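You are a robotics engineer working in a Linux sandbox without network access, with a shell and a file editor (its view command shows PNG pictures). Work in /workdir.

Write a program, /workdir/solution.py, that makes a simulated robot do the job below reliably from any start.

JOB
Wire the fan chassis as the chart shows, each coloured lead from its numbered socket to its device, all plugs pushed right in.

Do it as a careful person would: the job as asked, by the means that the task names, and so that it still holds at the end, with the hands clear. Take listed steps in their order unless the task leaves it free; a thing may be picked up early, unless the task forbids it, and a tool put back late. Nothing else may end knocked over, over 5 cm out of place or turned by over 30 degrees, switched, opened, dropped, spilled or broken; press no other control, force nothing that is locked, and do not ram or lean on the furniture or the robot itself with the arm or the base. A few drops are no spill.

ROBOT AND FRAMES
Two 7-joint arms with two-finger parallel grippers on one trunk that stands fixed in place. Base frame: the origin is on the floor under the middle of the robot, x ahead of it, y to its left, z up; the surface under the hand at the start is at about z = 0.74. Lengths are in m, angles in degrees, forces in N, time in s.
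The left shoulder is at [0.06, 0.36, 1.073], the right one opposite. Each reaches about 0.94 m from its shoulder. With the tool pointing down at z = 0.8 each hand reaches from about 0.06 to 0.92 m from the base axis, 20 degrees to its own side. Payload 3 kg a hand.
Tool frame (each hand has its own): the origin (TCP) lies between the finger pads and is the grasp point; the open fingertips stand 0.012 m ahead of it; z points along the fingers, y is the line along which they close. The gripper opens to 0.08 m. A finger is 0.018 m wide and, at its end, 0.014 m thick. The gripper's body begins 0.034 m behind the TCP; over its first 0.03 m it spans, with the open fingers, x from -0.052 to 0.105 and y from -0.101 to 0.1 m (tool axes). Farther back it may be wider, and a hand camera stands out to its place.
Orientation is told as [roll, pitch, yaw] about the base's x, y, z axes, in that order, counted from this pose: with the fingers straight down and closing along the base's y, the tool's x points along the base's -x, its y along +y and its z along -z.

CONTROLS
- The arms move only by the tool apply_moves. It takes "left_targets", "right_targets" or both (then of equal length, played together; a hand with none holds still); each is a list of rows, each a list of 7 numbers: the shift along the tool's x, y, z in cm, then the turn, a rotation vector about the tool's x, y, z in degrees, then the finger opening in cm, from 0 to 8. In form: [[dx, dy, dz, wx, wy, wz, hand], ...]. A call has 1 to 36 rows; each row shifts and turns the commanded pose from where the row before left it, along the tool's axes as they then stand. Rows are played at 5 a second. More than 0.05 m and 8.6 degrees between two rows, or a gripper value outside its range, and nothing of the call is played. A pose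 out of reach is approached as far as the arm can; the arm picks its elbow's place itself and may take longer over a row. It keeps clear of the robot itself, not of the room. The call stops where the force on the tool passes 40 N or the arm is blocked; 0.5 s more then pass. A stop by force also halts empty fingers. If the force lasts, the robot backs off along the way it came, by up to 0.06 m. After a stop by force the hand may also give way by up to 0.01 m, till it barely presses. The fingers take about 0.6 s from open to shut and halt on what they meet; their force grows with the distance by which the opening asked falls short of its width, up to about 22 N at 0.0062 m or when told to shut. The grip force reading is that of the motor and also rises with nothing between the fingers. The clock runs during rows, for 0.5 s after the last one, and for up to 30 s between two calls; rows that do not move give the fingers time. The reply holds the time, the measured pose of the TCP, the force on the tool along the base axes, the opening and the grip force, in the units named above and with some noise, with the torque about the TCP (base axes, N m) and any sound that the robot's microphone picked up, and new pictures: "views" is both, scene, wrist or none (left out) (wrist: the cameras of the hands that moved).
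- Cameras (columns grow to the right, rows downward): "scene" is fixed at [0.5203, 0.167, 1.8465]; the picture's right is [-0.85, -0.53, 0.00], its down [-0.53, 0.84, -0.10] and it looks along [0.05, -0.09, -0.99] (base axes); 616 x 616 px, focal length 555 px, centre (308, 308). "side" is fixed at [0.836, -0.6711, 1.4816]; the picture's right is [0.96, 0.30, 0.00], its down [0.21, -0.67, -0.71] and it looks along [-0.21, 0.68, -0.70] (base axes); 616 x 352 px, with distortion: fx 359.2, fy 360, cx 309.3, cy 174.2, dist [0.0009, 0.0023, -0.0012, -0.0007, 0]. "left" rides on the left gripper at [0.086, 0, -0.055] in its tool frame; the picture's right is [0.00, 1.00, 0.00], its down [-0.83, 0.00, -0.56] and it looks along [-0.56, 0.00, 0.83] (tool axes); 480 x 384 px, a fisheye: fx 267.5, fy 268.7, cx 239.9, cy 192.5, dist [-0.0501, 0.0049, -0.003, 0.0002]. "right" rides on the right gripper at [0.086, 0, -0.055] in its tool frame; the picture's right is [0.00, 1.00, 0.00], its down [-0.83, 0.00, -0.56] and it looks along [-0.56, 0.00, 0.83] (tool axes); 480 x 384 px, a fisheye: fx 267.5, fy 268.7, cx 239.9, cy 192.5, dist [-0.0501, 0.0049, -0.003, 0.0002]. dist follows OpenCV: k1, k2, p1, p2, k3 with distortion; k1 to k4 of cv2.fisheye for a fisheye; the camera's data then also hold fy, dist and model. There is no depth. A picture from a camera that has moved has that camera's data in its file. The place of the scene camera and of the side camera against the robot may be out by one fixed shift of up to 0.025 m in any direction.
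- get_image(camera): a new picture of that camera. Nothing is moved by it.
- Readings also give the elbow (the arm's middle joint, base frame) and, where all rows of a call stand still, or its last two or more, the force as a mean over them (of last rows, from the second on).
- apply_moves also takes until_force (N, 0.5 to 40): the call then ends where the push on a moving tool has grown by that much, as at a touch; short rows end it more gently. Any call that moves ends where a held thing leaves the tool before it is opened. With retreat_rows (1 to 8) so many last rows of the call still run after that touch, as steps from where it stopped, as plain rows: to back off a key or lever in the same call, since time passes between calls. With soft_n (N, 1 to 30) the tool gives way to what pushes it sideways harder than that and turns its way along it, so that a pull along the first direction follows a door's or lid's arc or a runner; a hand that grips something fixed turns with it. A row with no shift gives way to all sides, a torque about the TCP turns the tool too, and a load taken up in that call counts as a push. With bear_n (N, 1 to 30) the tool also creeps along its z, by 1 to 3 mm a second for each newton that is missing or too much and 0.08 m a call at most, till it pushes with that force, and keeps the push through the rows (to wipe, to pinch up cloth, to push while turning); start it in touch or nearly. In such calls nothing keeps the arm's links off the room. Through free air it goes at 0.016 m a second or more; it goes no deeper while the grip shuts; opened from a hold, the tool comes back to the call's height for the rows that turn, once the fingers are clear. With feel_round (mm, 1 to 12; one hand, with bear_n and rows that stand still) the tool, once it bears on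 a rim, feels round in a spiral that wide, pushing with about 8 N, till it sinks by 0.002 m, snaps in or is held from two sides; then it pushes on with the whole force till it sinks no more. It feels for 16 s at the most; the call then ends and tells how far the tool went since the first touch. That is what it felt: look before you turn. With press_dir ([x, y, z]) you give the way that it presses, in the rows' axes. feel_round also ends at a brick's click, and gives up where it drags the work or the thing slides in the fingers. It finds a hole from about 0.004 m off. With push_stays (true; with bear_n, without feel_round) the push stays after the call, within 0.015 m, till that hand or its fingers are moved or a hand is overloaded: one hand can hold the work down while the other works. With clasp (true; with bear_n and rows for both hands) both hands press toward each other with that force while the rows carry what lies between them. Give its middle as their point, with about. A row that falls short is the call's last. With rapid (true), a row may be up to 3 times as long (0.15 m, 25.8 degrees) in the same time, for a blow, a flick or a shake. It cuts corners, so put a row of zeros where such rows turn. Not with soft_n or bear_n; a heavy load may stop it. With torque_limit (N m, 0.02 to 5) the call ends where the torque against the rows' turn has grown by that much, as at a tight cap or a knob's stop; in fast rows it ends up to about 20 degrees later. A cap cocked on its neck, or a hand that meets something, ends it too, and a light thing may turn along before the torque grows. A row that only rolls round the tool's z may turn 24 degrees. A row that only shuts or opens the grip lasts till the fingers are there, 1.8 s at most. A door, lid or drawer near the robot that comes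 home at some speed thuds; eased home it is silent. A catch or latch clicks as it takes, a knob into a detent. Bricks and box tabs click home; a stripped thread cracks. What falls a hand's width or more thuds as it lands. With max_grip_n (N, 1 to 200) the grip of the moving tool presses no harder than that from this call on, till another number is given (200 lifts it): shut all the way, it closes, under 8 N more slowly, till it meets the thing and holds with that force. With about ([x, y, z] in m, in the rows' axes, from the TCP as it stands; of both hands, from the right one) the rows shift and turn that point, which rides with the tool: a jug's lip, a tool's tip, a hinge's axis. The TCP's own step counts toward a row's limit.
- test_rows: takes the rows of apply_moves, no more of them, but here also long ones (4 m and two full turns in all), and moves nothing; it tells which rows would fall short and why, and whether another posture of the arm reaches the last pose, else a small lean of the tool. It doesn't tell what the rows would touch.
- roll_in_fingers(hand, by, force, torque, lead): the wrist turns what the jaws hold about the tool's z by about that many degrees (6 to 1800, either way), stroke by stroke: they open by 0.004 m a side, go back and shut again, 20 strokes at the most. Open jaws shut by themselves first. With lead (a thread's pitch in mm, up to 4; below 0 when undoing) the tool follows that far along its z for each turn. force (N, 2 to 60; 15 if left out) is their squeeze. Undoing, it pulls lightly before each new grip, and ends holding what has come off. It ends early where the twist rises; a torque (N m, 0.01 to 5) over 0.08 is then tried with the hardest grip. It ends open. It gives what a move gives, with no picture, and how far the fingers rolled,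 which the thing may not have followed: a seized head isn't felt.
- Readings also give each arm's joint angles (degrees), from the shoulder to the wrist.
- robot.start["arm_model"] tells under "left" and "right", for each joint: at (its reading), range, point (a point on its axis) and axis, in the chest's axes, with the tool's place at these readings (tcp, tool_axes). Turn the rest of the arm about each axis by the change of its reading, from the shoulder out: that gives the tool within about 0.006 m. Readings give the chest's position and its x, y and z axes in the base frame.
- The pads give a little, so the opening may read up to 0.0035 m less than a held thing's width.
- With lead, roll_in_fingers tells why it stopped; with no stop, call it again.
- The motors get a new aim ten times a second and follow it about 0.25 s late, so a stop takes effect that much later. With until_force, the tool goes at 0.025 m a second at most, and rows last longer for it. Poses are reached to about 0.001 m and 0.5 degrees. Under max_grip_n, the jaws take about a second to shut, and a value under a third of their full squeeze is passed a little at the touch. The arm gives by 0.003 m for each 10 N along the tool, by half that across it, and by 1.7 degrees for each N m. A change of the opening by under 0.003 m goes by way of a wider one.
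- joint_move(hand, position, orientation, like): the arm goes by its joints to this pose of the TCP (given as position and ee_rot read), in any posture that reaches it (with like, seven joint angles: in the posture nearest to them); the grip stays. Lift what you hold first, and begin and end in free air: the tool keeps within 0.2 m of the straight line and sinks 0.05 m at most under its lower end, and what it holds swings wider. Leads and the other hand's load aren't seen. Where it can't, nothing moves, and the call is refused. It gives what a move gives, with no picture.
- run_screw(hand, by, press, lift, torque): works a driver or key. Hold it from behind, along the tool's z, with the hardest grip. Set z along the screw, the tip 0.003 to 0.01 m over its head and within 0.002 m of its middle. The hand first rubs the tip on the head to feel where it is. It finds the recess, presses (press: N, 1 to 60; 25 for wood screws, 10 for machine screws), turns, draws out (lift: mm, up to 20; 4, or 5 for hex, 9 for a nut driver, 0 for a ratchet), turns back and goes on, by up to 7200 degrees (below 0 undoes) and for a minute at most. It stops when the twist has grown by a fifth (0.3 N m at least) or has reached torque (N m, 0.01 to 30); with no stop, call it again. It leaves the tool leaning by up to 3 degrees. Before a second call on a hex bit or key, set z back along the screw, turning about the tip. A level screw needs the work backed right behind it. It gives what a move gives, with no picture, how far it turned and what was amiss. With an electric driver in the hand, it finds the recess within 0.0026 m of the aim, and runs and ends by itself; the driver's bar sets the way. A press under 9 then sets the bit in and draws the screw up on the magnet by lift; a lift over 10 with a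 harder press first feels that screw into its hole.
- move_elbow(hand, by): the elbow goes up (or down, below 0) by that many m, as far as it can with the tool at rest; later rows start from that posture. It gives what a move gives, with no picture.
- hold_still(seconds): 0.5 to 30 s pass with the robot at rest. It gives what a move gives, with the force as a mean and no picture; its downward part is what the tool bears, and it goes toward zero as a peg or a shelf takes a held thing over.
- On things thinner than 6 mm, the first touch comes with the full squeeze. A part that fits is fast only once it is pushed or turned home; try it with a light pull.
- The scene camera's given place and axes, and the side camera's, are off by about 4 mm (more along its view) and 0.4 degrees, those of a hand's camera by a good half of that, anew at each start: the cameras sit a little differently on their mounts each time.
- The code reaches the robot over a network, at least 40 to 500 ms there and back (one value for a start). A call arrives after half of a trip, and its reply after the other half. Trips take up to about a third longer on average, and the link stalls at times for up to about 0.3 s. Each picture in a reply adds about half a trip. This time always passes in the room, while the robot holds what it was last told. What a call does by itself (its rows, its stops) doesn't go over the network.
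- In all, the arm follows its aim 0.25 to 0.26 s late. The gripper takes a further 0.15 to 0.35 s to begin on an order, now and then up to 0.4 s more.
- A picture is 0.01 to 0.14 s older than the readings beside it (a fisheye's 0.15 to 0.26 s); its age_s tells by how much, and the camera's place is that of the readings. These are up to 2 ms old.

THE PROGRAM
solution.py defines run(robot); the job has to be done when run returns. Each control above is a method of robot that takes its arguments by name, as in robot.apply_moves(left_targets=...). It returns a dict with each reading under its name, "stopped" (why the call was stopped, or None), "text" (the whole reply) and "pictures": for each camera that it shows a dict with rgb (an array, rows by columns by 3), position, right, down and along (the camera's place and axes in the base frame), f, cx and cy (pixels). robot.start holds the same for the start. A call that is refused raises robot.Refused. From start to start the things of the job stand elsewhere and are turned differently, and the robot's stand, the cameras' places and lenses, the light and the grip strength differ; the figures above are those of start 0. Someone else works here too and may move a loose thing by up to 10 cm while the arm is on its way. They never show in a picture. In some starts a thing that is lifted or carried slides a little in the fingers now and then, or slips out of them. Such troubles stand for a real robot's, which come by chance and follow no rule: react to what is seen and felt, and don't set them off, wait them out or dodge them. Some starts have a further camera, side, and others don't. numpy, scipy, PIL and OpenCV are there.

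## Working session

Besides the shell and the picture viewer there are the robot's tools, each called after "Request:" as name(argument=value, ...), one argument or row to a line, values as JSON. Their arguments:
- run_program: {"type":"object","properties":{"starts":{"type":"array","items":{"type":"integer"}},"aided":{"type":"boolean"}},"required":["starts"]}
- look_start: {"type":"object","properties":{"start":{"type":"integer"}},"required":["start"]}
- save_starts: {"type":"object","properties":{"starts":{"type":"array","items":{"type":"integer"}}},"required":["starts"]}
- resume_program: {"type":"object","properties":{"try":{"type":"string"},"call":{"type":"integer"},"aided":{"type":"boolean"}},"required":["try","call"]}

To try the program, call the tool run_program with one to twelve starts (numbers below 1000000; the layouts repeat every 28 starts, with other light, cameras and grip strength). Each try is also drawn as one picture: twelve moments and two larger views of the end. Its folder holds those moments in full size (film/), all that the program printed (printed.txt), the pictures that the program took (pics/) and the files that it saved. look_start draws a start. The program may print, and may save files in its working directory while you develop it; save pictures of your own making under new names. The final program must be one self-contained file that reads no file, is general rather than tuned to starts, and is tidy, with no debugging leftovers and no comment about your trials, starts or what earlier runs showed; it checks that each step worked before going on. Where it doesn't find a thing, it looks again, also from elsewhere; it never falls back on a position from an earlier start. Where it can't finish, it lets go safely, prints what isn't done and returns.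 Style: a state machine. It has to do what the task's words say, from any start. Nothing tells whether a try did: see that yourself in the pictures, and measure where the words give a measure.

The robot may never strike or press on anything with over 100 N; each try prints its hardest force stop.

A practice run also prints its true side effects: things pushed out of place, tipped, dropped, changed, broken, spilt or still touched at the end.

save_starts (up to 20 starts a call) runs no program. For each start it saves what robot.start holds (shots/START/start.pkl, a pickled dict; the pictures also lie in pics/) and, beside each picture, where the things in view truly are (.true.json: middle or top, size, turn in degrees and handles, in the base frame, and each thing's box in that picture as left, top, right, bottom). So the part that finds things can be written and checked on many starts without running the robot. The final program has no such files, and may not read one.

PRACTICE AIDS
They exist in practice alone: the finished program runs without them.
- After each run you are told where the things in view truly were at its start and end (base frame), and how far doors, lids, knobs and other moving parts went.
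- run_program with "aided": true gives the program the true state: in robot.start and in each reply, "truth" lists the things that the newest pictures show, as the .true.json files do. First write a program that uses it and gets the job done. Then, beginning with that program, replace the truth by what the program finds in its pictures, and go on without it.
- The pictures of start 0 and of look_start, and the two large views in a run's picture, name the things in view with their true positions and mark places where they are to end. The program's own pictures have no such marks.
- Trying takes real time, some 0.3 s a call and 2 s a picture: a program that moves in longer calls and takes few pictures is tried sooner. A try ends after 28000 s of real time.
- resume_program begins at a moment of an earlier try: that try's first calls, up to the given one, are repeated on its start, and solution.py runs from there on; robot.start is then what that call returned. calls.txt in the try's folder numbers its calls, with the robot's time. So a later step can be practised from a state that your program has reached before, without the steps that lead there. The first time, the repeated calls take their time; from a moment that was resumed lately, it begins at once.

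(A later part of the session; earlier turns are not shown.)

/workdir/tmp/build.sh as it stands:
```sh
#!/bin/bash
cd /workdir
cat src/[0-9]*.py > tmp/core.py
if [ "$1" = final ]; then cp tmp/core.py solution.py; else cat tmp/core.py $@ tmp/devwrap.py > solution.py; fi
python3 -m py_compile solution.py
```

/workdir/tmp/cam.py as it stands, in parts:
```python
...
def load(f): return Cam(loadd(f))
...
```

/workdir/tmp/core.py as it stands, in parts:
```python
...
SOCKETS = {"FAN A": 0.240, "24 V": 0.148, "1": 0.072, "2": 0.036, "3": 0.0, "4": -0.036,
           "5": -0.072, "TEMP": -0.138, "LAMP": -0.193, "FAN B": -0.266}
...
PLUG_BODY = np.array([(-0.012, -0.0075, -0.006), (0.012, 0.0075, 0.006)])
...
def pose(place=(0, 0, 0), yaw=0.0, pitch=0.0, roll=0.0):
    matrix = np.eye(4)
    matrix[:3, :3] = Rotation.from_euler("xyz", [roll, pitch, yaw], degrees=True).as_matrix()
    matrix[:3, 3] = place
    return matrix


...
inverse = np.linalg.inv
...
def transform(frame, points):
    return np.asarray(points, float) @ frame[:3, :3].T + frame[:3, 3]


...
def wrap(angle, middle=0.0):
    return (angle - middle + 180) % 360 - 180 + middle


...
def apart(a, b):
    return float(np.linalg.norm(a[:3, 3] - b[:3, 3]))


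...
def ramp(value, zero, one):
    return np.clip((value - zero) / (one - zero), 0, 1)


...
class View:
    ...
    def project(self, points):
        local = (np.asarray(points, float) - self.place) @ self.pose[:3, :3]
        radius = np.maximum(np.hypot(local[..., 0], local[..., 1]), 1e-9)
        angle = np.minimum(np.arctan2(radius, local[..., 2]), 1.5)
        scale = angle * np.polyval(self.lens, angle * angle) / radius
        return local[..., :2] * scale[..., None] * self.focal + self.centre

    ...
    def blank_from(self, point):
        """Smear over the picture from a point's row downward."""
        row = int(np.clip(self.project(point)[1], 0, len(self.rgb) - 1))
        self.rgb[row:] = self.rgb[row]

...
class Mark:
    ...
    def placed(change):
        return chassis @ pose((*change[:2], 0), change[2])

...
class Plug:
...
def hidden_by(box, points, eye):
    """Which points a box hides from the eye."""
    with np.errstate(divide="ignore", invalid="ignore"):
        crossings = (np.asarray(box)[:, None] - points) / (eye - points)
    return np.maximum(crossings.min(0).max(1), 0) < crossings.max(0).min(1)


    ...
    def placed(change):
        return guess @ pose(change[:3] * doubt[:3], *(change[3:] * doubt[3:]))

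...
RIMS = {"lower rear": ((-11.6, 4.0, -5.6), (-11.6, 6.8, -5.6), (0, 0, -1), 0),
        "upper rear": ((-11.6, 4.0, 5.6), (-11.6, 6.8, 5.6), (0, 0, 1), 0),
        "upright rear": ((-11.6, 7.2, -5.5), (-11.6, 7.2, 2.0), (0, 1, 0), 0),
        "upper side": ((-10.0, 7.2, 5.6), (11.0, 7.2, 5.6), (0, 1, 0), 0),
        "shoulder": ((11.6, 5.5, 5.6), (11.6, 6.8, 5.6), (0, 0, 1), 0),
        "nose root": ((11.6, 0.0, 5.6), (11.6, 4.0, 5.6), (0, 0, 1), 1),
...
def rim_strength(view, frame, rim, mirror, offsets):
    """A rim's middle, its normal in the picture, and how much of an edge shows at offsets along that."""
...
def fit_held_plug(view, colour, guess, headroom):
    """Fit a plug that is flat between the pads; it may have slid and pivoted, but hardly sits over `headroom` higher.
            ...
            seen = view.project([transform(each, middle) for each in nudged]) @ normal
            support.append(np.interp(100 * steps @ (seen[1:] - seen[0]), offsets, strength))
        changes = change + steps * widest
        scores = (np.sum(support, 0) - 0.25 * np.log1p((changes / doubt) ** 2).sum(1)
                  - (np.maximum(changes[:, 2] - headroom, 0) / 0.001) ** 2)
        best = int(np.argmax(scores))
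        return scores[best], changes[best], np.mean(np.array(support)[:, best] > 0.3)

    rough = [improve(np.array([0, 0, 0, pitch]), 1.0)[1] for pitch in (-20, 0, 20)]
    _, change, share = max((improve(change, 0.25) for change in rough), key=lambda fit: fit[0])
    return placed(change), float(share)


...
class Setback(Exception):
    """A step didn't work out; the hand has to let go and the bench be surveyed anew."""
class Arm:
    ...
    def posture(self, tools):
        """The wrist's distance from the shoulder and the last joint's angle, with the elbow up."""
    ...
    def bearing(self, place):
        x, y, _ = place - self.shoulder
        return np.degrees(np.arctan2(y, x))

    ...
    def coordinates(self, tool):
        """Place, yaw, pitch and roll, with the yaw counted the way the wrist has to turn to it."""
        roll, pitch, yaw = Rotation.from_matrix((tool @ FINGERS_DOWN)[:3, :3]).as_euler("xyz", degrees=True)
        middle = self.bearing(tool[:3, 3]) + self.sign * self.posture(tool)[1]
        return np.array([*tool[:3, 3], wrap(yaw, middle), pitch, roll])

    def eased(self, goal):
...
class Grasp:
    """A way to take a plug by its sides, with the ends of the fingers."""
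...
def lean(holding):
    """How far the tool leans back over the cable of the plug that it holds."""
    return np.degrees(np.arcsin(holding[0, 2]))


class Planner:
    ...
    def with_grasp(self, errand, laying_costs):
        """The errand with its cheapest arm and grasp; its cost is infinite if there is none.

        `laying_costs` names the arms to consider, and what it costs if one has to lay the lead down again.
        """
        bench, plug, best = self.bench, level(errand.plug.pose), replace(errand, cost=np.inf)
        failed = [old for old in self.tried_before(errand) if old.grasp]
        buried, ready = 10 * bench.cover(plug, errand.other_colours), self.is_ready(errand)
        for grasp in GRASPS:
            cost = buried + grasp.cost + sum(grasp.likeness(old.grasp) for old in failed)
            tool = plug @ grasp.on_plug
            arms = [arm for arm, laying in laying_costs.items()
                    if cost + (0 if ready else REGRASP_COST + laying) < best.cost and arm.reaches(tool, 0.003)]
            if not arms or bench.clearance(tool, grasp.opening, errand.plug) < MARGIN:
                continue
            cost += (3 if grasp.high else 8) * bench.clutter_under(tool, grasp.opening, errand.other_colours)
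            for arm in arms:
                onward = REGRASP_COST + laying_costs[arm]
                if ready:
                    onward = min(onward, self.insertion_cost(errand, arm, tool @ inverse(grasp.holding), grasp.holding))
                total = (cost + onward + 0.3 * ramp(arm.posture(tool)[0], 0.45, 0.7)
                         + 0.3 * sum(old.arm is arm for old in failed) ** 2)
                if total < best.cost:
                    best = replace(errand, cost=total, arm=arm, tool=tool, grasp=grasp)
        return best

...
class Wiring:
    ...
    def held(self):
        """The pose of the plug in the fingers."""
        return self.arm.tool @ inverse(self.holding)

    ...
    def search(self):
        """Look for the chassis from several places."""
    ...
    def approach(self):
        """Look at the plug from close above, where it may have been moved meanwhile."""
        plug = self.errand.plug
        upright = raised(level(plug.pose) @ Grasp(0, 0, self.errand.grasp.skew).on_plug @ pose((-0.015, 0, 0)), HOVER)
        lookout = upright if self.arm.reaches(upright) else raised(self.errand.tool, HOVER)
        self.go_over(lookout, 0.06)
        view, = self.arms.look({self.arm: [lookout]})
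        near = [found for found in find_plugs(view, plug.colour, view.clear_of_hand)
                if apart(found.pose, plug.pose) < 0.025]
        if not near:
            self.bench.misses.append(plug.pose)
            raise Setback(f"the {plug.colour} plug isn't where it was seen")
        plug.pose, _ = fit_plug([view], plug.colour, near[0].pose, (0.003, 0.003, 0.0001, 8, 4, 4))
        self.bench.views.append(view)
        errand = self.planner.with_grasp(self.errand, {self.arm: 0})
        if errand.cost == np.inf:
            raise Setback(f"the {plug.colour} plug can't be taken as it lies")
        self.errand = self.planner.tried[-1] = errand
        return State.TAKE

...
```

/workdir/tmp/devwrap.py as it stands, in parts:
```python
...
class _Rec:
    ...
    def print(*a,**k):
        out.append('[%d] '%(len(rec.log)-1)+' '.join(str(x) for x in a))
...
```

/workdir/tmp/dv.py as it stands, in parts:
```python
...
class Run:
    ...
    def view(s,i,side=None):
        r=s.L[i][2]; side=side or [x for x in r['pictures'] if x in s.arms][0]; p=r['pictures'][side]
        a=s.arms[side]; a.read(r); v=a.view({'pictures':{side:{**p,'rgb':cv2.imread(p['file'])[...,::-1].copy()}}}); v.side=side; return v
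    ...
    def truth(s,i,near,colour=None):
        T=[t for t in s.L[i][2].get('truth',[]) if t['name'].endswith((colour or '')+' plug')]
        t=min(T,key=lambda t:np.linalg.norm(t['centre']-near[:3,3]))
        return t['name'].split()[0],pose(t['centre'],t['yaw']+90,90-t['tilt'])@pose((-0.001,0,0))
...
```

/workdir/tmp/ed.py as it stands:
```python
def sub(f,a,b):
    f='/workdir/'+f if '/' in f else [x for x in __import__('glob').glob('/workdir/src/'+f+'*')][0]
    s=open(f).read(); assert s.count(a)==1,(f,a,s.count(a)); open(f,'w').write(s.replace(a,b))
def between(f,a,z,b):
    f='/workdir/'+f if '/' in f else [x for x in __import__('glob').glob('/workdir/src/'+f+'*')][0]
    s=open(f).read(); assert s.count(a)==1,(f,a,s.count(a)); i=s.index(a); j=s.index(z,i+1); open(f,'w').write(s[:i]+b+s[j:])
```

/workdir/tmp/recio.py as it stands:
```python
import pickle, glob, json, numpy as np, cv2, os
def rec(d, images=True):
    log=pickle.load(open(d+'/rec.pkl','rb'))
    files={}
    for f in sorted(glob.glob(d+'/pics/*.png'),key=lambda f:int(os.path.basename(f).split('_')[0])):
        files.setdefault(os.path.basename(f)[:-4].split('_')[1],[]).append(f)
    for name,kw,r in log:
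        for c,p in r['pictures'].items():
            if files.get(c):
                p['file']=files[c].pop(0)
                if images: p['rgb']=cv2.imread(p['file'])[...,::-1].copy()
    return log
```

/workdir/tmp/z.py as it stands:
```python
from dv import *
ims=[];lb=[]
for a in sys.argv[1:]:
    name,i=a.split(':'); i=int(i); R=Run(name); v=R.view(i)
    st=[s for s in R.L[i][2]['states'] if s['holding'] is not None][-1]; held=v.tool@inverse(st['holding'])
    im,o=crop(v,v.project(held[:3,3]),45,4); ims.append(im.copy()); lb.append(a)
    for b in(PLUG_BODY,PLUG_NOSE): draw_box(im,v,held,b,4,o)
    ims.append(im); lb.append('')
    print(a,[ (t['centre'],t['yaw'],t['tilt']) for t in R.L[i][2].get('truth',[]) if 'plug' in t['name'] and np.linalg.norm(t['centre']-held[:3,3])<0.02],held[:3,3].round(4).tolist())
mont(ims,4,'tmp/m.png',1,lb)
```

View /workdir/tmp/m.png

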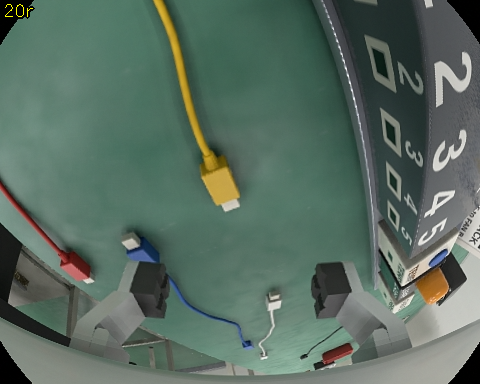

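```bash
cd /workdir; cat > tmp/e18.py <<'EOF'
from ed import *
sub('70','''        errand = self.planner.with_grasp(self.errand, {self.arm: 0})
        if errand.cost == np.inf:
            raise Setback(f"the {plug.colour} plug can't be taken as it lies")
        self.errand = self.planner.tried[-1] = errand
''','''        self.errand = self.planner.with_grasp(self.planner.tried.pop(), {self.arm: 0})
        self.planner.tried.append(self.errand)
        if self.errand.cost == np.inf:
            raise Setback(f"the {plug.colour} plug can't be taken as it lies")
''')
sub('60','''            tool = plug @ grasp.on_plug
            arms = [''','''            cost += 2 * (errand.grasp is not None and abs(grasp.skew - errand.grasp.skew) > 90)
            tool = plug @ grasp.on_plug
            arms = [''')
sub('40','''        middle = self.bearing(tool[:3, 3]) + self.sign * self.posture(tool)[1]
        return np.array([*tool[:3, 3], wrap(yaw, middle), pitch, roll])
''','''        _, wrist = self.posture(tool)
        if not self.roll_range[0] < wrist < self.roll_range[1]:
            wrist = wrap(wrist, self.joints[6])
        return np.array([*tool[:3, 3], wrap(yaw, self.bearing(tool[:3, 3]) + self.sign * wrist), pitch, roll])
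''')
EOF
python3 tmp/e18.py && tmp/build.sh tmp/trace.py
cat > tmp/t39.py <<'EOF'
# collect all held-plug fits (take, hoist, aim) with guesses and truth (if any); crops keep memory low
from dv import *
import pickle
D=[]
for d in sorted(glob.glob('runs/01[7-9]_*')+glob.glob('runs/0[2-9][0-9]_*')):
    if not os.path.exists(d+'/rec.pkl'): continue
    R=Run(d[5:]); prev=None; grasp=None
    for i,(n,k,r) in enumerate(R.L):
        for l in R.lines:
            if l.startswith('[%d] '%i) and ' approach ' in l and (m:=re.search(r'p(\d+) r(-?\d+) s(-?\d+) b(\d+) y(\S+) h(\d)',l)):
                grasp=Grasp(int(m[1]),int(m[2]),int(m[3]),int(m[4])/1000,float(m[5])/1000,bool(int(m[6]))); prev=grasp.holding
        for s in r.get('states',[]):
            if s['name'] in('take','hoist','aim') and len(r['pictures'])==1 and prev is not None and prev[0,0]<0:
                v=R.view(i); g=v.tool@inverse(prev); c=s['errand'][0]; T=None
                if r.get('truth'):
                    try: _,T=R.truth(i,g,c)
                    except ValueError: pass
                    if T is not None and apart(T,g)>0.012: T=None
                if s['name']=='aim':
                    if d<'runs/020': continue
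                    v.blank_from(transform(s['chassis'],(0,SOCKETS[s['errand'][2]],-0.009)))
                if 0.0128<v.opening<0.0156:
                    v.rgb=v.rgb.astype(np.uint8); v.grey=None; D.append((d[5:]+':%d'%i,s['name'],v,c,g,T))
            if s['name'] in('take','hoist','aim'): prev=s['holding']
pickle.dump(D,open('tmp/held.pkl','wb')); print(len(D),sum(x[-1] is not None for x in D))
EOF
cat > tmp/t40.py <<'EOF'
from dv import *
import pickle
E=[];S=[];X,Z,P=map(float,sys.argv[1:4]) if len(sys.argv)>1 else (0,0,0); bad=0
for n,st,v,c,g,T in pickle.load(open('tmp/held.pkl','rb')):
    v.rgb=v.rgb.astype(np.float32)
    f,sh=fit_held_plug(v,c,g@pose((-X/1000,0,-Z/1000),pitch=-P),0.001 if st=='aim' else 0.004); v.rgb=None
    le=[round(lean(inverse(x)@v.tool)) for x in (g,f)]
    if T is None:
        if abs(le[0]-le[1])>7 or sh<0.7: print(n,st,c,'no truth',le,round(sh,2))
        continue
    e=1000*transform(inverse(T),transform(f,(0.022,0,0)))-(22,0,0); p=np.degrees(np.arcsin(-(inverse(T)@f)[2,0]))
    E.append([*e,p]); S.append(sh)
    if abs(e[0])>4 or abs(e[2])>2 or abs(p)>5 or sh<0.7: print(n,st,c,e,round(p),le,round(sh,2)); bad+=1
E=np.array(E); print(len(E),bad,E.mean(0).round(2).tolist(),E.std(0).round(2).tolist(),np.percentile(S,(0,10,50)).round(2).tolist())
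EOF
time python3 tmp/t39.py; time python3 tmp/t40.py
```

```text
588 410
017_start3:321 take black [ 2.5  0.2 -4.1] 6 [22, 34] 0.93
017_start3:335 take black [ 1.  -0.4 -5. ] 7 [22, 34] 1.0
017_start3:349 take black [ 1.4  0.  -2.5] 2 [22, 32] 0.93
018_start12:68 take yellow [-0.8  0.1 -5.3] 9 [22, 36] 1.0
018_start12:68 hoist yellow [-1.8  0.1 -5.3] 10 [37, 37] 1.0
018_start6:83 hoist red [-4.8 -0.8 -7.3] 35 [8, 13] 0.86
020_start46:190 aim black [ 1.3 -0.4 -1. ] -1 [13, 12] 0.64
021_start53:137 aim black [ 1.9 -0.3 -0.8] -1 [8, 8] 0.64
022_start119:54 take black no truth [15, 33] 1.0
022_start120:179 hoist black no truth [15, 32] 0.86
022_start120:212 aim black no truth [3, 3] 0.64
022_start121:105 take blue no truth [15, 32] 1.0
022_start121:226 take black no truth [15, 30] 1.0
022_start121:239 take black no truth [8, 36] 0.93
022_start128:203 hoist black no truth [15, 33] 0.93
022_start128:237 aim black no truth [17, 32] 1.0
022_start133:111 hoist white no truth [0, -11] 1.0
410 8 [0.09, -0.06, -0.43, -0.41] [1.02, 0.39, 0.74, 2.13] [0.64, 0.86, 1.0]
real	0m19.486s
user	0m16.561s
sys	0m1.735s

real	0m39.045s
user	0m36.788s
sys	0m2.276s
```

```bash
cd /workdir; cat > tmp/e19.py <<'EOF'
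from ed import *
between('30','''        nose_hidden = hidden_by(PLUG_BODY''','''        changes = change + steps * widest''','''        eye = transform(inverse(frame), view.place)
        nose_hidden, = hidden_by(PLUG_BODY, np.array([(0.021, 0, 0.003)]), eye)
        top_shown = ramp(np.degrees(np.arctan2(eye[2] - PLUG_BODY[1, 2], -eye[0])) - steps[:, 3] * widest[3], 3, 7)
        nudged = [frame] + [placed(change + nudge) for nudge in np.diag(widest / 100)]
        support = []
        for rim, mirror in itertools.product(RIMS, (-1, 1)):
            if "nose" in rim and nose_hidden or rim == "nose root" and colour == "white":
                rim = "shoulder"
            middle, normal, strength = rim_strength(view, frame, rim, mirror, offsets)
            seen = view.project([transform(each, middle) for each in nudged]) @ normal
            shown = 1 if "rear" in rim else top_shown
            support.append(shown * np.interp(100 * steps @ (seen[1:] - seen[0]), offsets, strength))
''')
EOF
python3 tmp/e19.py && tmp/build.sh tmp/trace.py; python3 tmp/t40.py;  python3 tmp/z.py 022_start133:111 018_start6:83 022_start120:212 021_start53:137
```

```text
017_start3:349 take black [-0.2  0.6  2.7] -6 [22, 24] 0.86
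018_start6:83 hoist red [-4.8 -0.8 -7.3] 35 [8, 13] 0.86
020_start46:190 aim black [ 1.3 -0.4 -1. ] -1 [13, 12] 0.64
021_start53:137 aim black [ 1.9 -0.3 -0.8] -1 [8, 8] 0.64
022_start119:54 hoist black no truth [33, 18] 0.79
022_start120:212 aim black no truth [3, 3] 0.64
022_start121:226 hoist black no truth [30, 22] 0.79
022_start121:239 take black no truth [8, 10] 0.64
022_start121:239 hoist black no truth [36, 10] 0.86
022_start133:111 hoist white no truth [0, -11] 1.0
410 4 [0.09, -0.05, -0.37, -0.52] [1.01, 0.39, 0.6, 1.97] [0.64, 0.86, 1.0]
022_start133:111 [] [0.5326, 0.1148, 0.8065]
018_start6:83 [([0.601, 0.199, 0.802], -171.0, 120)] [0.6003, 0.2012, 0.8013]
022_start120:212 [] [0.6587, -0.1825, 0.777]
021_start53:137 [([0.676, -0.068, 0.776], -89.0, 89)] [0.6769, -0.0682, 0.7748]
```

View /workdir/tmp/m.png

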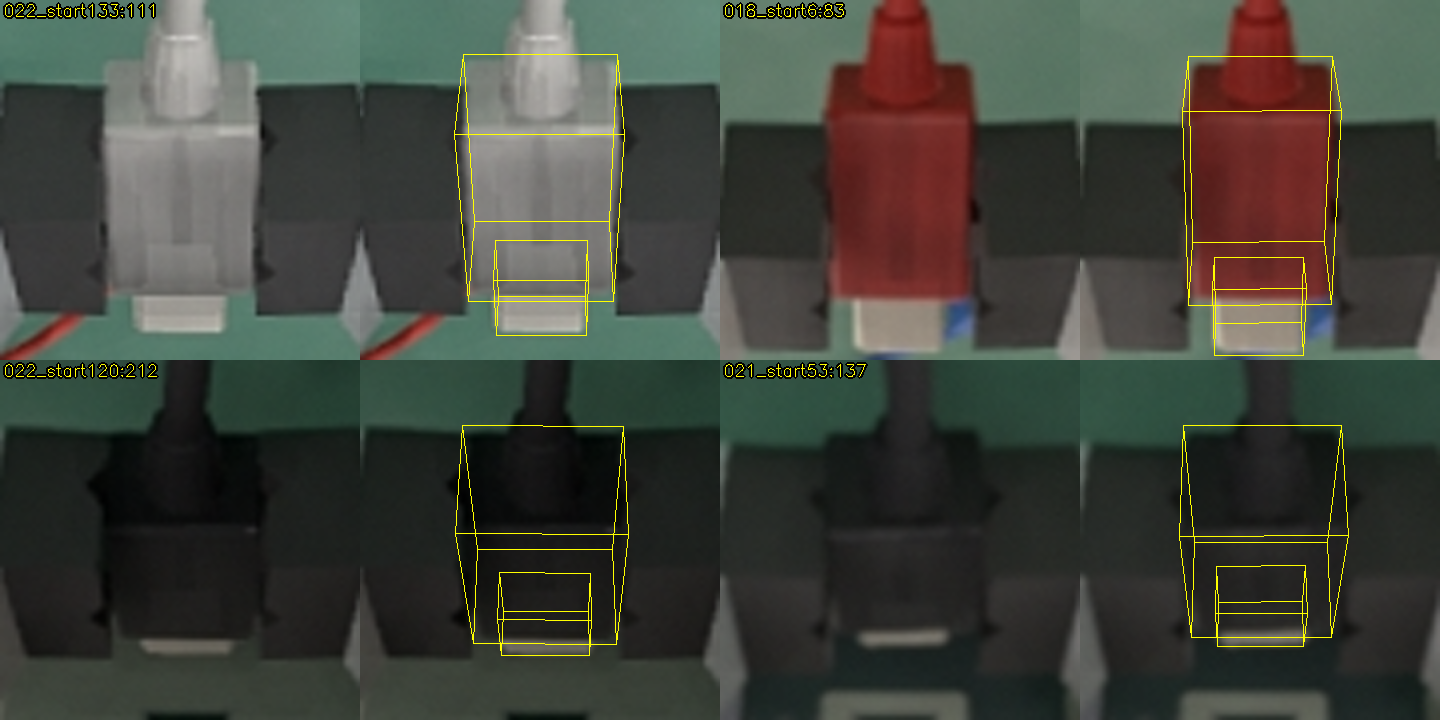

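```bash
cd /workdir; python3 - <<'EOF'
import sys; sys.path.insert(0,'tmp')
from ed import *
sub('30','for pitch in (-20, 0, 20)]','for pitch in (-36, -18, 0, 18)]')
EOF
tmp/build.sh tmp/trace.py; python3 tmp/t40.py; python3 tmp/t40.py 0 0 -12 | tail -12; python3 tmp/t40.py 3 -2 0 | tail -12
```

```text
017_start3:349 take black [-0.2  0.6  2.7] -6 [22, 24] 0.86
018_start6:83 hoist red [-4.8 -0.8 -7.3] 35 [8, 13] 0.86
020_start46:190 aim black [ 1.3 -0.4 -1. ] -1 [13, 12] 0.64
021_start53:137 aim black [ 1.9 -0.3 -0.8] -1 [8, 8] 0.64
022_start119:54 hoist black no truth [33, 19] 1.0
022_start120:212 aim black no truth [3, 3] 0.64
022_start121:226 hoist black no truth [30, 22] 1.0
022_start121:239 take black no truth [8, 10] 0.64
022_start121:239 hoist black no truth [36, 10] 0.86
022_start133:111 hoist white no truth [0, -11] 1.0
410 4 [0.07, -0.05, -0.37, -0.49] [1.0, 0.39, 0.6, 1.97] [0.64, 0.86, 1.0]
017_start4:226 hoist blue [ 0.9 -0.7 -3.4] 5 [8, 20] 0.93
020_start36:109 hoist white [ 0.3 -0.2 -2.7] 10 [8, 16] 0.79
020_start48:216 aim black [ 1.5 -0.6 -1.3] -2 [6, 6] 0.57
021_start50:214 aim black [-0.4 -0.6 -0.2] -1 [16, 14] 0.57
021_start53:137 aim black [ 1.9 -0.3 -0.8] -1 [8, 8] 0.64
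022_start119:54 hoist black no truth [33, 19] 1.0
022_start120:212 aim black no truth [3, 3] 0.64
022_start121:226 hoist black no truth [30, 22] 1.0
022_start121:239 hoist black no truth [36, 11] 1.0
022_start128:237 aim black no truth [17, 21] 0.64
022_start133:111 hoist white no truth [0, -11] 1.0
410 6 [0.02, -0.05, -0.39, -0.4] [1.03, 0.39, 0.54, 1.08] [0.57, 0.86, 1.0]
021_start42:243 take white [-4.  -0.4  0.9] 2 [8, 12] 0.93
021_start50:212 hoist black [-2.2  0.1 -0.9] 2 [8, 16] 0.57
021_start50:214 aim black [-4.2 -0.4  0.1] 3 [16, 17] 0.71
021_start51:216 aim black [-4.1  0.3  0.4] 2 [17, 18] 0.93
021_start52:76 hoist blue [-0.9 -0.5  2.9] -6 [28, 23] 0.79
021_start52:151 aim yellow [-4.  -0.6  1.2] 1 [7, 9] 1.0
022_start119:54 hoist black no truth [33, 19] 1.0
022_start120:195 hoist black no truth [15, 17] 0.64
022_start121:226 hoist black no truth [30, 22] 1.0
022_start121:239 hoist black no truth [36, 10] 0.93
022_start133:111 hoist white no truth [0, -11] 1.0
410 14 [-1.57, -0.05, 0.13, 0.43] [1.27, 0.38, 0.62, 2.26] [0.57, 0.86, 1.0]
```

Request:
run_program(
  starts=[140,141,142,143,144,145,146,147,149,150,151,152],
)

```text
start 140: the program ran to its end; ended at 755 s after 238 calls; force stops 0; side effects: none; picture: runs/023_start140/film.png
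truly, at the start (base frame, m): red lead middle [0.56, 0.247, 0.743]; red plug middle [0.577, 0.404, 0.746], turned 2.0 degrees; red plug middle [0.534, 0.089, 0.746], turned 175.0 degrees; blue lead middle [0.592, -0.08, 0.743]; blue plug middle [0.597, 0.08, 0.746], turned -2.0 degrees; blue plug middle [0.586, -0.241, 0.746], turned 178.0 degrees; white lead middle [0.623, -0.228, 0.743]; white plug middle [0.664, -0.072, 0.746], turned -14.0 degrees; white plug middle [0.583, -0.384, 0.746], turned 165.0 degrees; yellow lead middle [0.672, 0.276, 0.743]; yellow plug middle [0.675, 0.437, 0.746], turned -1.0 degrees; yellow plug middle [0.67, 0.115, 0.746], turned 179.0 degrees; black lead middle [0.557, 0.328, 0.744]; black plug middle [0.535, 0.487, 0.746], turned 0.0 degrees; black plug middle [0.586, 0.169, 0.746], turned -175.0 degrees; fan chassis middle [0.811, 0.137, 0.787], turned -80.0 degrees
truly, at the end (base frame, m): red lead middle [0.645, 0.22, 0.76]; red plug middle [0.732, 0.206, 0.78], turned -80.0 degrees; red plug middle [0.719, 0.281, 0.78], turned -80.0 degrees; blue lead middle [0.652, 0.263, 0.769]; blue plug middle [0.738, 0.171, 0.78], turned -81.0 degrees; blue plug middle [0.703, 0.372, 0.78], turned -80.0 degrees; white lead middle [0.68, 0.046, 0.759]; white plug middle [0.744, 0.135, 0.78], turned -80.0 degrees; white plug middle [0.767, -0.001, 0.78], turned -80.0 degrees; yellow lead middle [0.687, 0.014, 0.761]; yellow plug middle [0.75, 0.099, 0.78], turned -80.0 degrees; yellow plug middle [0.776, -0.055, 0.78], turned -80.0 degrees; black lead middle [0.703, -0.045, 0.768]; black plug middle [0.788, -0.127, 0.78], turned -81.0 degrees; black plug middle [0.756, 0.064, 0.781], turned -80.0 degrees; fan chassis middle [0.811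, 0.137, 0.787], turned -80.0 degrees
[238] 755s(1) inspect -1.3 -1.4 -1.3 -0.9 -1.2 -1.0 -0.8 -1.4 -1.2 -2.0 307 MB

start 141: the program ran to its end; ended at 846 s after 228 calls; force stops 0; side effects: none; picture: runs/023_start141/film.png
truly, at the start (base frame, m): red lead middle [0.52, 0.241, 0.743]; red plug middle [0.522, 0.401, 0.746], turned -1.0 degrees; red plug middle [0.518, 0.079, 0.746], turned 179.0 degrees; blue lead middle [0.572, -0.212, 0.743]; blue plug middle [0.547, -0.056, 0.746], turned 3.0 degrees; blue plug middle [0.608, -0.367, 0.746], turned -170.0 degrees; white lead middle [0.565, -0.286, 0.744]; white plug middle [0.595, -0.128, 0.746], turned -7.0 degrees; white plug middle [0.536, -0.443, 0.746], turned 174.0 degrees; yellow lead middle [0.629, 0.256, 0.743]; yellow plug middle [0.645, 0.416, 0.746], turned -6.0 degrees; yellow plug middle [0.612, 0.096, 0.746], turned 174.0 degrees; black lead middle [0.48, 0.116, 0.743]; black plug middle [0.483, 0.277, 0.746], turned -1.0 degrees; black plug middle [0.478, -0.045, 0.746], turned 179.0 degrees; fan chassis middle [0.765, -0.028, 0.787], turned -78.0 degrees
truly, at the end (base frame, m): red lead middle [0.597, 0.047, 0.76]; red plug middle [0.684, 0.038, 0.78], turned -77.0 degrees; red plug middle [0.667, 0.112, 0.78], turned -77.0 degrees; blue lead middle [0.601, 0.09, 0.77]; blue plug middle [0.692, 0.003, 0.78], turned -77.0 degrees; blue plug middle [0.647, 0.201, 0.78], turned -77.0 degrees; white lead middle [0.639, -0.123, 0.759]; white plug middle [0.73, -0.167, 0.78], turned -77.0 degrees; white plug middle [0.7, -0.032, 0.78], turned -77.0 degrees; yellow lead middle [0.649, -0.155, 0.763]; yellow plug middle [0.742, -0.221, 0.78], turned -78.0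 degrees; yellow plug middle [0.708, -0.067, 0.78], turned -77.0 degrees; black lead middle [0.669, -0.214, 0.767]; black plug middle [0.758, -0.292, 0.78], turned -78.0 degrees; black plug middle [0.715, -0.102, 0.78], turned -77.0 degrees; fan chassis middle [0.767, -0.028, 0.787], turned -77.0 degrees
[228] 846s(1) inspect -1.9 -1.8 -2.3 -1.3 -2.9 -2.8 -2.9 -3.6 -3.2 -4.1 302 MB

start 142: the program ran to its end; ended at 680 s after 197 calls; force stops 0; side effects: none; picture: runs/023_start142/film.png
truly, at the start (base frame, m): red lead middle [0.507, 0.371, 0.743]; red plug middle [0.467, 0.527, 0.746], turned 14.0 degrees; red plug middle [0.548, 0.216, 0.746], turned -164.0 degrees; blue lead middle [0.47, -0.099, 0.743]; blue plug middle [0.476, 0.061, 0.746], turned -2.0 degrees; blue plug middle [0.465, -0.26, 0.746], turned 178.0 degrees; white lead middle [0.55, -0.135, 0.743]; white plug middle [0.528, 0.025, 0.746], turned 8.0 degrees; white plug middle [0.572, -0.294, 0.746], turned -172.0 degrees; yellow lead middle [0.516, 0.264, 0.743]; yellow plug middle [0.476, 0.42, 0.746], turned 16.0 degrees; yellow plug middle [0.562, 0.109, 0.746], turned -160.0 degrees; black lead middle [0.592, 0.243, 0.743]; black plug middle [0.584, 0.404, 0.746], turned 3.0 degrees; black plug middle [0.6, 0.082, 0.746], turned -177.0 degrees; fan chassis middle [0.731, 0.073, 0.787], turned -99.0 degrees
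truly, at the end (base frame, m): red lead middle [0.599, 0.207, 0.761]; red plug middle [0.69, 0.24, 0.78], turned -100.0 degrees; red plug middle [0.678, 0.164, 0.78], turned -99.0 degrees; blue lead middle [0.62, 0.244, 0.77]; blue plug middle [0.704, 0.331, 0.78], turned -99.0 degrees; blue plug middle [0.672, 0.129, 0.78], turned -99.0 degrees; white lead middle [0.578, 0.031, 0.76]; white plug middle [0.646, -0.043, 0.78], turned -99.0 degrees; white plug middle [0.667, 0.094, 0.78], turned -99.0 degrees; yellow lead middle [0.574, -0.002, 0.762]; yellow plug middle [0.637, -0.098, 0.78], turned -99.0 degrees; yellow plug middle [0.661, 0.058, 0.78], turned -99.0 degrees; black lead middle [0.571, -0.064, 0.769]; black plug middle [0.626, -0.17, 0.78], turned -99.0 degrees; black plug middle [0.656, 0.023, 0.78], turned -99.0 degrees; fan chassis middle [0.731, 0.073, 0.787], turned -99.0 degrees
[197] 680s(1) inspect -3.3 -3.4 -3.3 -3.5 -3.3 -3.0 -3.2 -3.4 -3.3 -3.3 307 MB

start 143: the program ran to its end; ended at 756 s after 242 calls; force stops 0; side effects: none; picture: runs/023_start143/film.png
truly, at the start (base frame, m): red lead middle [0.521, 0.391, 0.743]; red plug middle [0.556, 0.548, 0.746], turned -13.0 degrees; red plug middle [0.485, 0.234, 0.746], turned 167.0 degrees; blue lead middle [0.655, -0.232, 0.743]; blue plug middle [0.673, -0.072, 0.746], turned -7.0 degrees; blue plug middle [0.636, -0.391, 0.746], turned 173.0 degrees; white lead middle [0.573, -0.138, 0.743]; white plug middle [0.569, 0.023, 0.746], turned 1.0 degrees; white plug middle [0.576, -0.299, 0.746], turned -179.0 degrees; yellow lead middle [0.636, 0.367, 0.746]; yellow plug middle [0.607, 0.524, 0.746], turned 7.0 degrees; yellow plug middle [0.703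, 0.222, 0.746], turned -145.0 degrees; black lead middle [0.64, 0.188, 0.743]; black plug middle [0.657, 0.348, 0.746], turned -5.0 degrees; black plug middle [0.624, 0.028, 0.746], turned 174.0 degrees; fan chassis middle [0.777, 0.118, 0.787], turned -92.0 degrees
truly, at the end (base frame, m): red lead middle [0.629, 0.234, 0.761]; red plug middle [0.715, 0.278, 0.78], turned -92.0 degrees; red plug middle [0.713, 0.202, 0.78], turned -92.0 degrees; blue lead middle [0.646, 0.273, 0.77]; blue plug middle [0.719, 0.37, 0.78], turned -92.0 degrees; blue plug middle [0.712, 0.166, 0.78], turned -92.0 degrees; white lead middle [0.63, 0.056, 0.76]; white plug middle [0.71, 0.13, 0.78], turned -92.0 degrees; white plug middle [0.706, -0.008, 0.78], turned -92.0 degrees; yellow lead middle [0.632, 0.023, 0.76]; yellow plug middle [0.709, 0.094, 0.78], turned -92.0 degrees; yellow plug middle [0.704, -0.063, 0.78], turned -92.0 degrees; black lead middle [0.635, -0.039, 0.765]; black plug middle [0.708, 0.058, 0.78], turned -91.0 degrees; black plug middle [0.702, -0.136, 0.78], turned -92.0 degrees; fan chassis middle [0.777, 0.118, 0.787], turned -92.0 degrees
[242] 756s(1) inspect -0.8 -0.4 -0.3 -0.8 -1.0 1.5 1.1 1.1 1.2 0.0 305 MB

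start 144: the program ran to its end; ended at 758 s after 232 calls; force stops 0; side effects: none; picture: runs/023_start144/film.png
truly, at the start (base frame, m): red lead middle [0.576, 0.236, 0.744]; red plug middle [0.51, 0.381, 0.746], turned 30.0 degrees; red plug middle [0.629, 0.085, 0.746], turned -160.0 degrees; blue lead middle [0.637, -0.241, 0.743]; blue plug middle [0.641, -0.08, 0.746], turned -1.0 degrees; blue plug middle [0.633, -0.402, 0.746], turned 179.0 degrees; white lead middle [0.573, -0.082, 0.743]; white plug middle [0.552, 0.078, 0.746], turned 7.0 degrees; white plug middle [0.593, -0.241, 0.746], turned -173.0 degrees; yellow lead middle [0.632, 0.333, 0.743]; yellow plug middle [0.62, 0.494, 0.746], turned 5.0 degrees; yellow plug middle [0.645, 0.173, 0.746], turned -176.0 degrees; black lead middle [0.555, 0.347, 0.743]; black plug middle [0.549, 0.506, 0.746], turned 11.0 degrees; black plug middle [0.549, 0.188, 0.746], turned -177.0 degrees
truly, at the end (base frame, m): red lead middle [0.595, 0.154, 0.76]; red plug middle [0.679, 0.13, 0.78], turned -87.0 degrees; red plug middle [0.675, 0.206, 0.78], turned -87.0 degrees; blue lead middle [0.607, 0.197, 0.769]; blue plug middle [0.671, 0.299, 0.78], turned -87.0 degrees; blue plug middle [0.681, 0.094, 0.78], turned -87.0 degrees; white lead middle [0.607, -0.021, 0.76]; white plug middle [0.689, -0.079, 0.78], turned -87.0 degrees; white plug middle [0.682, 0.059, 0.78], turned -87.0 degrees; yellow lead middle [0.611, -0.055, 0.763]; yellow plug middle [0.692, -0.134, 0.78], turned -87.0 degrees; yellow plug middle [0.684, 0.023, 0.78], turned -87.0 degrees; black lead middle [0.62, -0.115, 0.768]; black plug middle [0.695, -0.207, 0.78], turned -87.0 degrees; black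 plug middle [0.686, -0.013, 0.78], turned -87.0 degrees; fan chassis middle [0.749, 0.052, 0.787], turned -87.0 degrees
[232] 758s(1) inspect -2.1 -1.6 -1.2 -1.8 -1.5 -2.4 -2.1 -2.1 -2.3 -2.4 294 MB

start 145: the program ran to its end; ended at 713 s after 204 calls; force stops 0; side effects: none; picture: runs/023_start145/film.png
truly, at the start (base frame, m): red lead middle [0.618, 0.416, 0.743]; red plug middle [0.662, 0.57, 0.746], turned -16.0 degrees; red plug middle [0.573, 0.261, 0.746], turned 164.0 degrees; blue lead middle [0.639, -0.166, 0.743]; blue plug middle [0.661, -0.007, 0.746], turned -8.0 degrees; blue plug middle [0.617, -0.326, 0.746], turned 172.0 degrees; white lead middle [0.545, -0.075, 0.743]; white plug middle [0.531, 0.086, 0.746], turned 5.0 degrees; white plug middle [0.559, -0.235, 0.746], turned -175.0 degrees; yellow lead middle [0.635, 0.236, 0.744]; yellow plug middle [0.653, 0.395, 0.746], turned -7.0 degrees; yellow plug middle [0.626, 0.075, 0.746], turned 177.0 degrees; black lead middle [0.622, 0.292, 0.743]; black plug middle [0.606, 0.452, 0.746], turned -5.0 degrees; black plug middle [0.664, 0.137, 0.746], turned -167.0 degrees
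truly, at the end (base frame, m): red lead middle [0.664, 0.195, 0.761]; red plug middle [0.754, 0.23, 0.78], turned -97.0 degrees; red plug middle [0.744, 0.154, 0.78], turned -97.0 degrees; blue lead middle [0.684, 0.232, 0.77]; blue plug middle [0.74, 0.119, 0.78], turned -98.0 degrees; blue plug middle [0.766, 0.321, 0.78], turned -97.0 degrees; white lead middle [0.648, 0.017, 0.761]; white plug middle [0.735, 0.083, 0.78], turned -97.0 degrees; white plug middle [0.718, -0.054, 0.78], turned -97.0 degrees; yellow lead middle [0.647, -0.014, 0.761]; yellow plug middle [0.711, -0.108, 0.78], turned -97.0 degrees; yellow plug middle [0.731, 0.048, 0.78], turned -97.0 degrees; black lead middle [0.644, -0.077, 0.767]; black plug middle [0.726, 0.012, 0.78], turned -97.0 degrees; black plug middle [0.702, -0.181, 0.78], turned -98.0 degrees; fan chassis middle [0.8, 0.065, 0.787], turned -97.0 degrees
[204] 713s(1) inspect -0.6 -1.0 -0.5 -1.3 -2.9 -0.9 -1.3 -1.3 -1.1 -2.1 297 MB

start 146: the program ran to its end; ended at 786 s after 241 calls; force stops 0; side effects: none; picture: runs/023_start146/film.png
truly, at the start (base frame, m): red lead middle [0.636, 0.343, 0.743]; red plug middle [0.631, 0.505, 0.746], turned 2.0 degrees; red plug middle [0.649, 0.183, 0.746], turned -169.0 degrees; blue lead middle [0.619, -0.129, 0.744]; blue plug middle [0.648, 0.029, 0.746], turned -9.0 degrees; blue plug middle [0.586, -0.285, 0.746], turned 167.0 degrees; white lead middle [0.596, -0.154, 0.743]; white plug middle [0.535, -0.005, 0.746], turned 22.0 degrees; white plug middle [0.655, -0.304, 0.746], turned -161.0 degrees; yellow lead middle [0.629, 0.124, 0.743]; yellow plug middle [0.653, 0.283, 0.746], turned -6.0 degrees; yellow plug middle [0.586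, -0.029, 0.746], turned 159.0 degrees; black lead middle [0.599, 0.26, 0.743]; black plug middle [0.585, 0.419, 0.746], turned 11.0 degrees; black plug middle [0.594, 0.099, 0.746], turned 175.0 degrees
truly, at the end (base frame, m): red lead middle [0.666, 0.151, 0.759]; red plug middle [0.741, 0.212, 0.78], turned -83.0 degrees; red plug middle [0.751, 0.136, 0.78], turned -82.0 degrees; blue lead middle [0.674, 0.196, 0.768]; blue plug middle [0.756, 0.1, 0.78], turned -83.0 degrees; blue plug middle [0.729, 0.302, 0.78], turned -82.0 degrees; white lead middle [0.693, -0.021, 0.761]; white plug middle [0.76, 0.065, 0.78], turned -82.0 degrees; white plug middle [0.779, -0.072, 0.78], turned -82.0 degrees; yellow lead middle [0.7, -0.054, 0.761]; yellow plug middle [0.765, 0.029, 0.78], turned -82.0 degrees; yellow plug middle [0.786, -0.126, 0.78], turned -83.0 degrees; black lead middle [0.714, -0.114, 0.764]; black plug middle [0.795, -0.199, 0.78], turned -83.0 degrees; black plug middle [0.77, -0.006, 0.78], turned -82.0 degrees; fan chassis middle [0.828, 0.064, 0.787], turned -82.0 degrees
[241] 786s(1) inspect -2.7 -2.6 -2.8 -1.9 -4.4 -2.5 -2.0 -2.5 -2.3 -2.7 301 MB

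start 147: the program ran to its end; ended at 714 s after 227 calls; force stops 0; side effects: none; picture: runs/023_start147/film.png
truly, at the start (base frame, m): red lead middle [0.627, 0.091, 0.743]; red plug middle [0.584, 0.246, 0.746], turned 16.0 degrees; red plug middle [0.67, -0.064, 0.746], turned -164.0 degrees; blue lead middle [0.683, -0.271, 0.743]; blue plug middle [0.717, -0.114, 0.746], turned -12.0 degrees; blue plug middle [0.649, -0.428, 0.746], turned 168.0 degrees; white lead middle [0.619, -0.374, 0.743]; white plug middle [0.609, -0.214, 0.746], turned 4.0 degrees; white plug middle [0.63, -0.535, 0.746], turned -176.0 degrees; yellow lead middle [0.73, 0.185, 0.743]; yellow plug middle [0.732, 0.345, 0.746], turned -1.0 degrees; yellow plug middle [0.727, 0.023, 0.746], turned 179.0 degrees; black lead middle [0.679, 0.168, 0.743]; black plug middle [0.664, 0.328, 0.746], turned 5.0 degrees; black plug middle [0.694, 0.008, 0.746], turned -175.0 degrees; fan chassis middle [0.85, -0.054, 0.787], turned -83.0 degrees
truly, at the end (base frame, m): red lead middle [0.687, 0.036, 0.76]; red plug middle [0.763, 0.094, 0.78], turned -83.0 degrees; red plug middle [0.773, 0.019, 0.78], turned -82.0 degrees; blue lead middle [0.696, 0.079, 0.769]; blue plug middle [0.751, 0.185, 0.78], turned -82.0 degrees; blue plug middle [0.778, -0.017, 0.78], turned -83.0 degrees; white lead middle [0.715, -0.138, 0.761]; white plug middle [0.783, -0.052, 0.78], turned -83.0 degrees; white plug middle [0.801, -0.189, 0.78], turned -83.0 degrees; yellow lead middle [0.722, -0.17, 0.761]; yellow plug middle [0.787, -0.088, 0.78], turned -82.0 degrees; yellow plug middle [0.808, -0.244, 0.78], turned -83.0 degrees; black lead middle [0.739, -0.231, 0.758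]; black plug middle [0.817, -0.316, 0.78], turned -83.0 degrees; black plug middle [0.792, -0.124, 0.78], turned -82.0 degrees; fan chassis middle [0.85, -0.054, 0.787], turned -83.0 degrees
[227] 714s(1) inspect -1.9 -2.3 -1.7 -3.3 -1.5 -3.0 -1.0 -1.7 -1.8 -1.7 290 MB

start 149: the program ran to its end; ended at 601 s after 197 calls; force stops 0; side effects: none; picture: runs/023_start149/film.png
truly, at the start (base frame, m): red lead middle [0.68, 0.185, 0.743]; red plug middle [0.711, 0.343, 0.746], turned -11.0 degrees; red plug middle [0.649, 0.027, 0.746], turned 169.0 degrees; blue lead middle [0.714, -0.24, 0.743]; blue plug middle [0.718, -0.079, 0.746], turned -1.0 degrees; blue plug middle [0.711, -0.401, 0.746], turned 179.0 degrees; white lead middle [0.587, -0.187, 0.743]; white plug middle [0.538, -0.033, 0.746], turned 18.0 degrees; white plug middle [0.636, -0.34, 0.746], turned -162.0 degrees; yellow lead middle [0.773, 0.353, 0.743]; yellow plug middle [0.806, 0.511, 0.746], turned -12.0 degrees; yellow plug middle [0.74, 0.196, 0.746], turned 168.0 degrees; black lead middle [0.61, 0.368, 0.743]; black plug middle [0.636, 0.527, 0.746], turned -9.0 degrees; black plug middle [0.584, 0.21, 0.746], turned 171.0 degrees
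truly, at the end (base frame, m): red lead middle [0.713, 0.245, 0.761]; red plug middle [0.797, 0.293, 0.78], turned -91.0 degrees; red plug middle [0.797, 0.217, 0.78], turned -90.0 degrees; blue lead middle [0.727, 0.287, 0.77]; blue plug middle [0.797, 0.181, 0.78], turned -91.0 degrees; blue plug middle [0.797, 0.385, 0.78], turned -89.0 degrees; white lead middle [0.717, 0.069, 0.763]; white plug middle [0.797, 0.145, 0.78], turned -90.0 degrees; white plug middle [0.796, 0.007, 0.78], turned -90.0 degrees; yellow lead middle [0.72, 0.036, 0.761]; yellow plug middle [0.796, -0.048, 0.78], turned -90.0 degrees; yellow plug middle [0.797, 0.109, 0.78], turned -90.0 degrees; black lead middle [0.725, -0.026, 0.768]; black plug middle [0.796, 0.073, 0.781], turned -89.0 degrees; black plug middle [0.796, -0.121, 0.781], turned -90.0 degrees; fan chassis middle [0.863, 0.135, 0.787], turned -90.0 degrees
[197] 601s(1) inspect -2.2 -2.4 -2.3 -2.5 -1.6 -2.1 -1.7 -1.7 -1.2 -3.8 309 MB

start 150: the program ran to its end; ended at 803 s after 232 calls; force stops 0; side effects: none; picture: runs/023_start150/film.png
truly, at the start (base frame, m): red lead middle [0.69, 0.45, 0.743]; red plug middle [0.637, 0.601, 0.746], turned 20.0 degrees; red plug middle [0.745, 0.298, 0.746], turned -159.0 degrees; blue lead middle [0.628, 0.027, 0.744]; blue plug middle [0.609, 0.185, 0.746], turned 5.0 degrees; blue plug middle [0.654, -0.131, 0.746], turned -171.0 degrees; white lead middle [0.641, -0.087, 0.743]; white plug middle [0.658, 0.074, 0.746], turned -5.0 degrees; white plug middle [0.627, -0.247, 0.746], turned 176.0 degrees; yellow lead middle [0.718, 0.246, 0.743]; yellow plug middle [0.741, 0.405, 0.746], turned -8.0 degrees; yellow plug middle [0.695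, 0.087, 0.746], turned 172.0 degrees; black lead middle [0.661, 0.325, 0.743]; black plug middle [0.647, 0.485, 0.746], turned 5.0 degrees; black plug middle [0.676, 0.164, 0.746], turned -175.0 degrees; fan chassis middle [0.856, 0.105, 0.787], turned -93.0 degrees
truly, at the end (base frame, m): red lead middle [0.711, 0.221, 0.76]; red plug middle [0.796, 0.267, 0.78], turned -93.0 degrees; red plug middle [0.793, 0.19, 0.78], turned -92.0 degrees; blue lead middle [0.729, 0.263, 0.764]; blue plug middle [0.791, 0.154, 0.78], turned -93.0 degrees; blue plug middle [0.801, 0.358, 0.78], turned -92.0 degrees; white lead middle [0.71, 0.045, 0.761]; white plug middle [0.79, 0.119, 0.78], turned -93.0 degrees; white plug middle [0.784, -0.02, 0.78], turned -93.0 degrees; yellow lead middle [0.709, 0.012, 0.761]; yellow plug middle [0.788, 0.082, 0.78], turned -93.0 degrees; yellow plug middle [0.781, -0.074, 0.78], turned -93.0 degrees; black lead middle [0.713, -0.049, 0.766]; black plug middle [0.778, -0.147, 0.78], turned -93.0 degrees; black plug middle [0.787, 0.047, 0.78], turned -92.0 degrees; fan chassis middle [0.856, 0.105, 0.787], turned -93.0 degrees
[232] 803s(1) inspect -1.1 -1.5 -2.0 -1.6 -2.9 -1.3 -1.7 -1.6 -1.6 -1.5 302 MB

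start 151: the program ran to its end; ended at 609 s after 184 calls; force stops 0; side effects: none; picture: runs/023_start151/film.png
truly, at the start (base frame, m): red lead middle [0.436, 0.217, 0.743]; red plug middle [0.447, 0.378, 0.746], turned -4.0 degrees; red plug middle [0.426, 0.056, 0.746], turned 176.0 degrees; blue lead middle [0.555, -0.187, 0.744]; blue plug middle [0.586, -0.029, 0.746], turned -13.0 degrees; blue plug middle [0.528, -0.345, 0.746], turned 169.0 degrees; white lead middle [0.569, -0.113, 0.743]; white plug middle [0.538, 0.045, 0.746], turned 11.0 degrees; white plug middle [0.6, -0.271, 0.746], turned -169.0 degrees; yellow lead middle [0.511, 0.287, 0.743]; yellow plug middle [0.571, 0.436, 0.746], turned -22.0 degrees; yellow plug middle [0.452, 0.137, 0.746], turned 158.0 degrees; black lead middle [0.565, 0.383, 0.743]; black plug middle [0.612, 0.537, 0.746], turned -17.0 degrees; black plug middle [0.519, 0.228, 0.746], turned 163.0 degrees; fan chassis middle [0.727, 0.086, 0.787], turned -87.0 degrees
truly, at the end (base frame, m): red lead middle [0.572, 0.186, 0.76]; red plug middle [0.656, 0.164, 0.78], turned -87.0 degrees; red plug middle [0.651, 0.24, 0.78], turned -87.0 degrees; blue lead middle [0.583, 0.23, 0.768]; blue plug middle [0.658, 0.128, 0.78], turned -87.0 degrees; blue plug middle [0.646, 0.332, 0.78], turned -87.0 degrees; white lead middle [0.586, 0.012, 0.76]; white plug middle [0.668, -0.046, 0.78], turned -87.0 degrees; white plug middle [0.66, 0.092, 0.78], turned -87.0 degrees; yellow lead middle [0.589, -0.021, 0.763]; yellow plug middle [0.671, -0.101, 0.78], turned -87.0 degrees; yellow plug middle [0.662, 0.056, 0.78], turned -87.0 degrees; black lead middle [0.598, -0.082, 0.769];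 black plug middle [0.675, -0.173, 0.78], turned -87.0 degrees; black plug middle [0.664, 0.02, 0.78], turned -87.0 degrees; fan chassis middle [0.727, 0.086, 0.787], turned -87.0 degrees
[184] 609s(1) inspect -2.8 -0.7 -1.2 -1.7 -1.3 -2.8 -0.7 -0.0 -0.0 0.0 300 MB

start 152: the program ran to its end; ended at 730 s after 237 calls; force stops 0; side effects: none; picture: runs/023_start152/film.png
truly, at the start (base frame, m): red lead middle [0.592, 0.384, 0.743]; red plug middle [0.621, 0.542, 0.746], turned -10.0 degrees; red plug middle [0.563, 0.226, 0.746], turned 170.0 degrees; blue lead middle [0.649, -0.131, 0.743]; blue plug middle [0.617, 0.026, 0.746], turned 11.0 degrees; blue plug middle [0.681, -0.289, 0.746], turned -169.0 degrees; white lead middle [0.614, -0.213, 0.743]; white plug middle [0.574, -0.057, 0.746], turned 14.0 degrees; white plug middle [0.654, -0.369, 0.746], turned -166.0 degrees; yellow lead middle [0.71, 0.31, 0.744]; yellow plug middle [0.746, 0.467, 0.746], turned -14.0 degrees; yellow plug middle [0.68, 0.152, 0.746], turned 171.0 degrees; black lead middle [0.72, 0.372, 0.743]; black plug middle [0.709, 0.533, 0.746], turned -2.0 degrees; black plug middle [0.72, 0.212, 0.746], turned 171.0 degrees; fan chassis middle [0.837, 0.101, 0.787], turned -85.0 degrees
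truly, at the end (base frame, m): red lead middle [0.68, 0.196, 0.759]; red plug middle [0.764, 0.176, 0.78], turned -85.0 degrees; red plug middle [0.758, 0.252, 0.78], turned -85.0 degrees; blue lead middle [0.69, 0.24, 0.768]; blue plug middle [0.767, 0.141, 0.78], turned -86.0 degrees; blue plug middle [0.75, 0.344, 0.78], turned -85.0 degrees; white lead middle [0.698, 0.023, 0.761]; white plug middle [0.77, 0.105, 0.78], turned -85.0 degrees; white plug middle [0.782, -0.033, 0.78], turned -85.0 degrees; yellow lead middle [0.703, -0.011, 0.763]; yellow plug middle [0.787, -0.087, 0.78], turned -85.0 degrees; yellow plug middle [0.774, 0.069, 0.78], turned -85.0 degrees; black lead middle [0.715, -0.071, 0.768]; black plug middle [0.776, 0.033, 0.78], turned -85.0 degrees; black plug middle [0.793, -0.16, 0.78], turned -85.0 degrees; fan chassis middle [0.838, 0.101, 0.787], turned -85.0 degrees
[237] 730s(0) inspect -2.7 -2.6 -2.3 -2.2 -2.9 -3.0 -2.6 -2.6 -2.9 -3.1 304 MB
```

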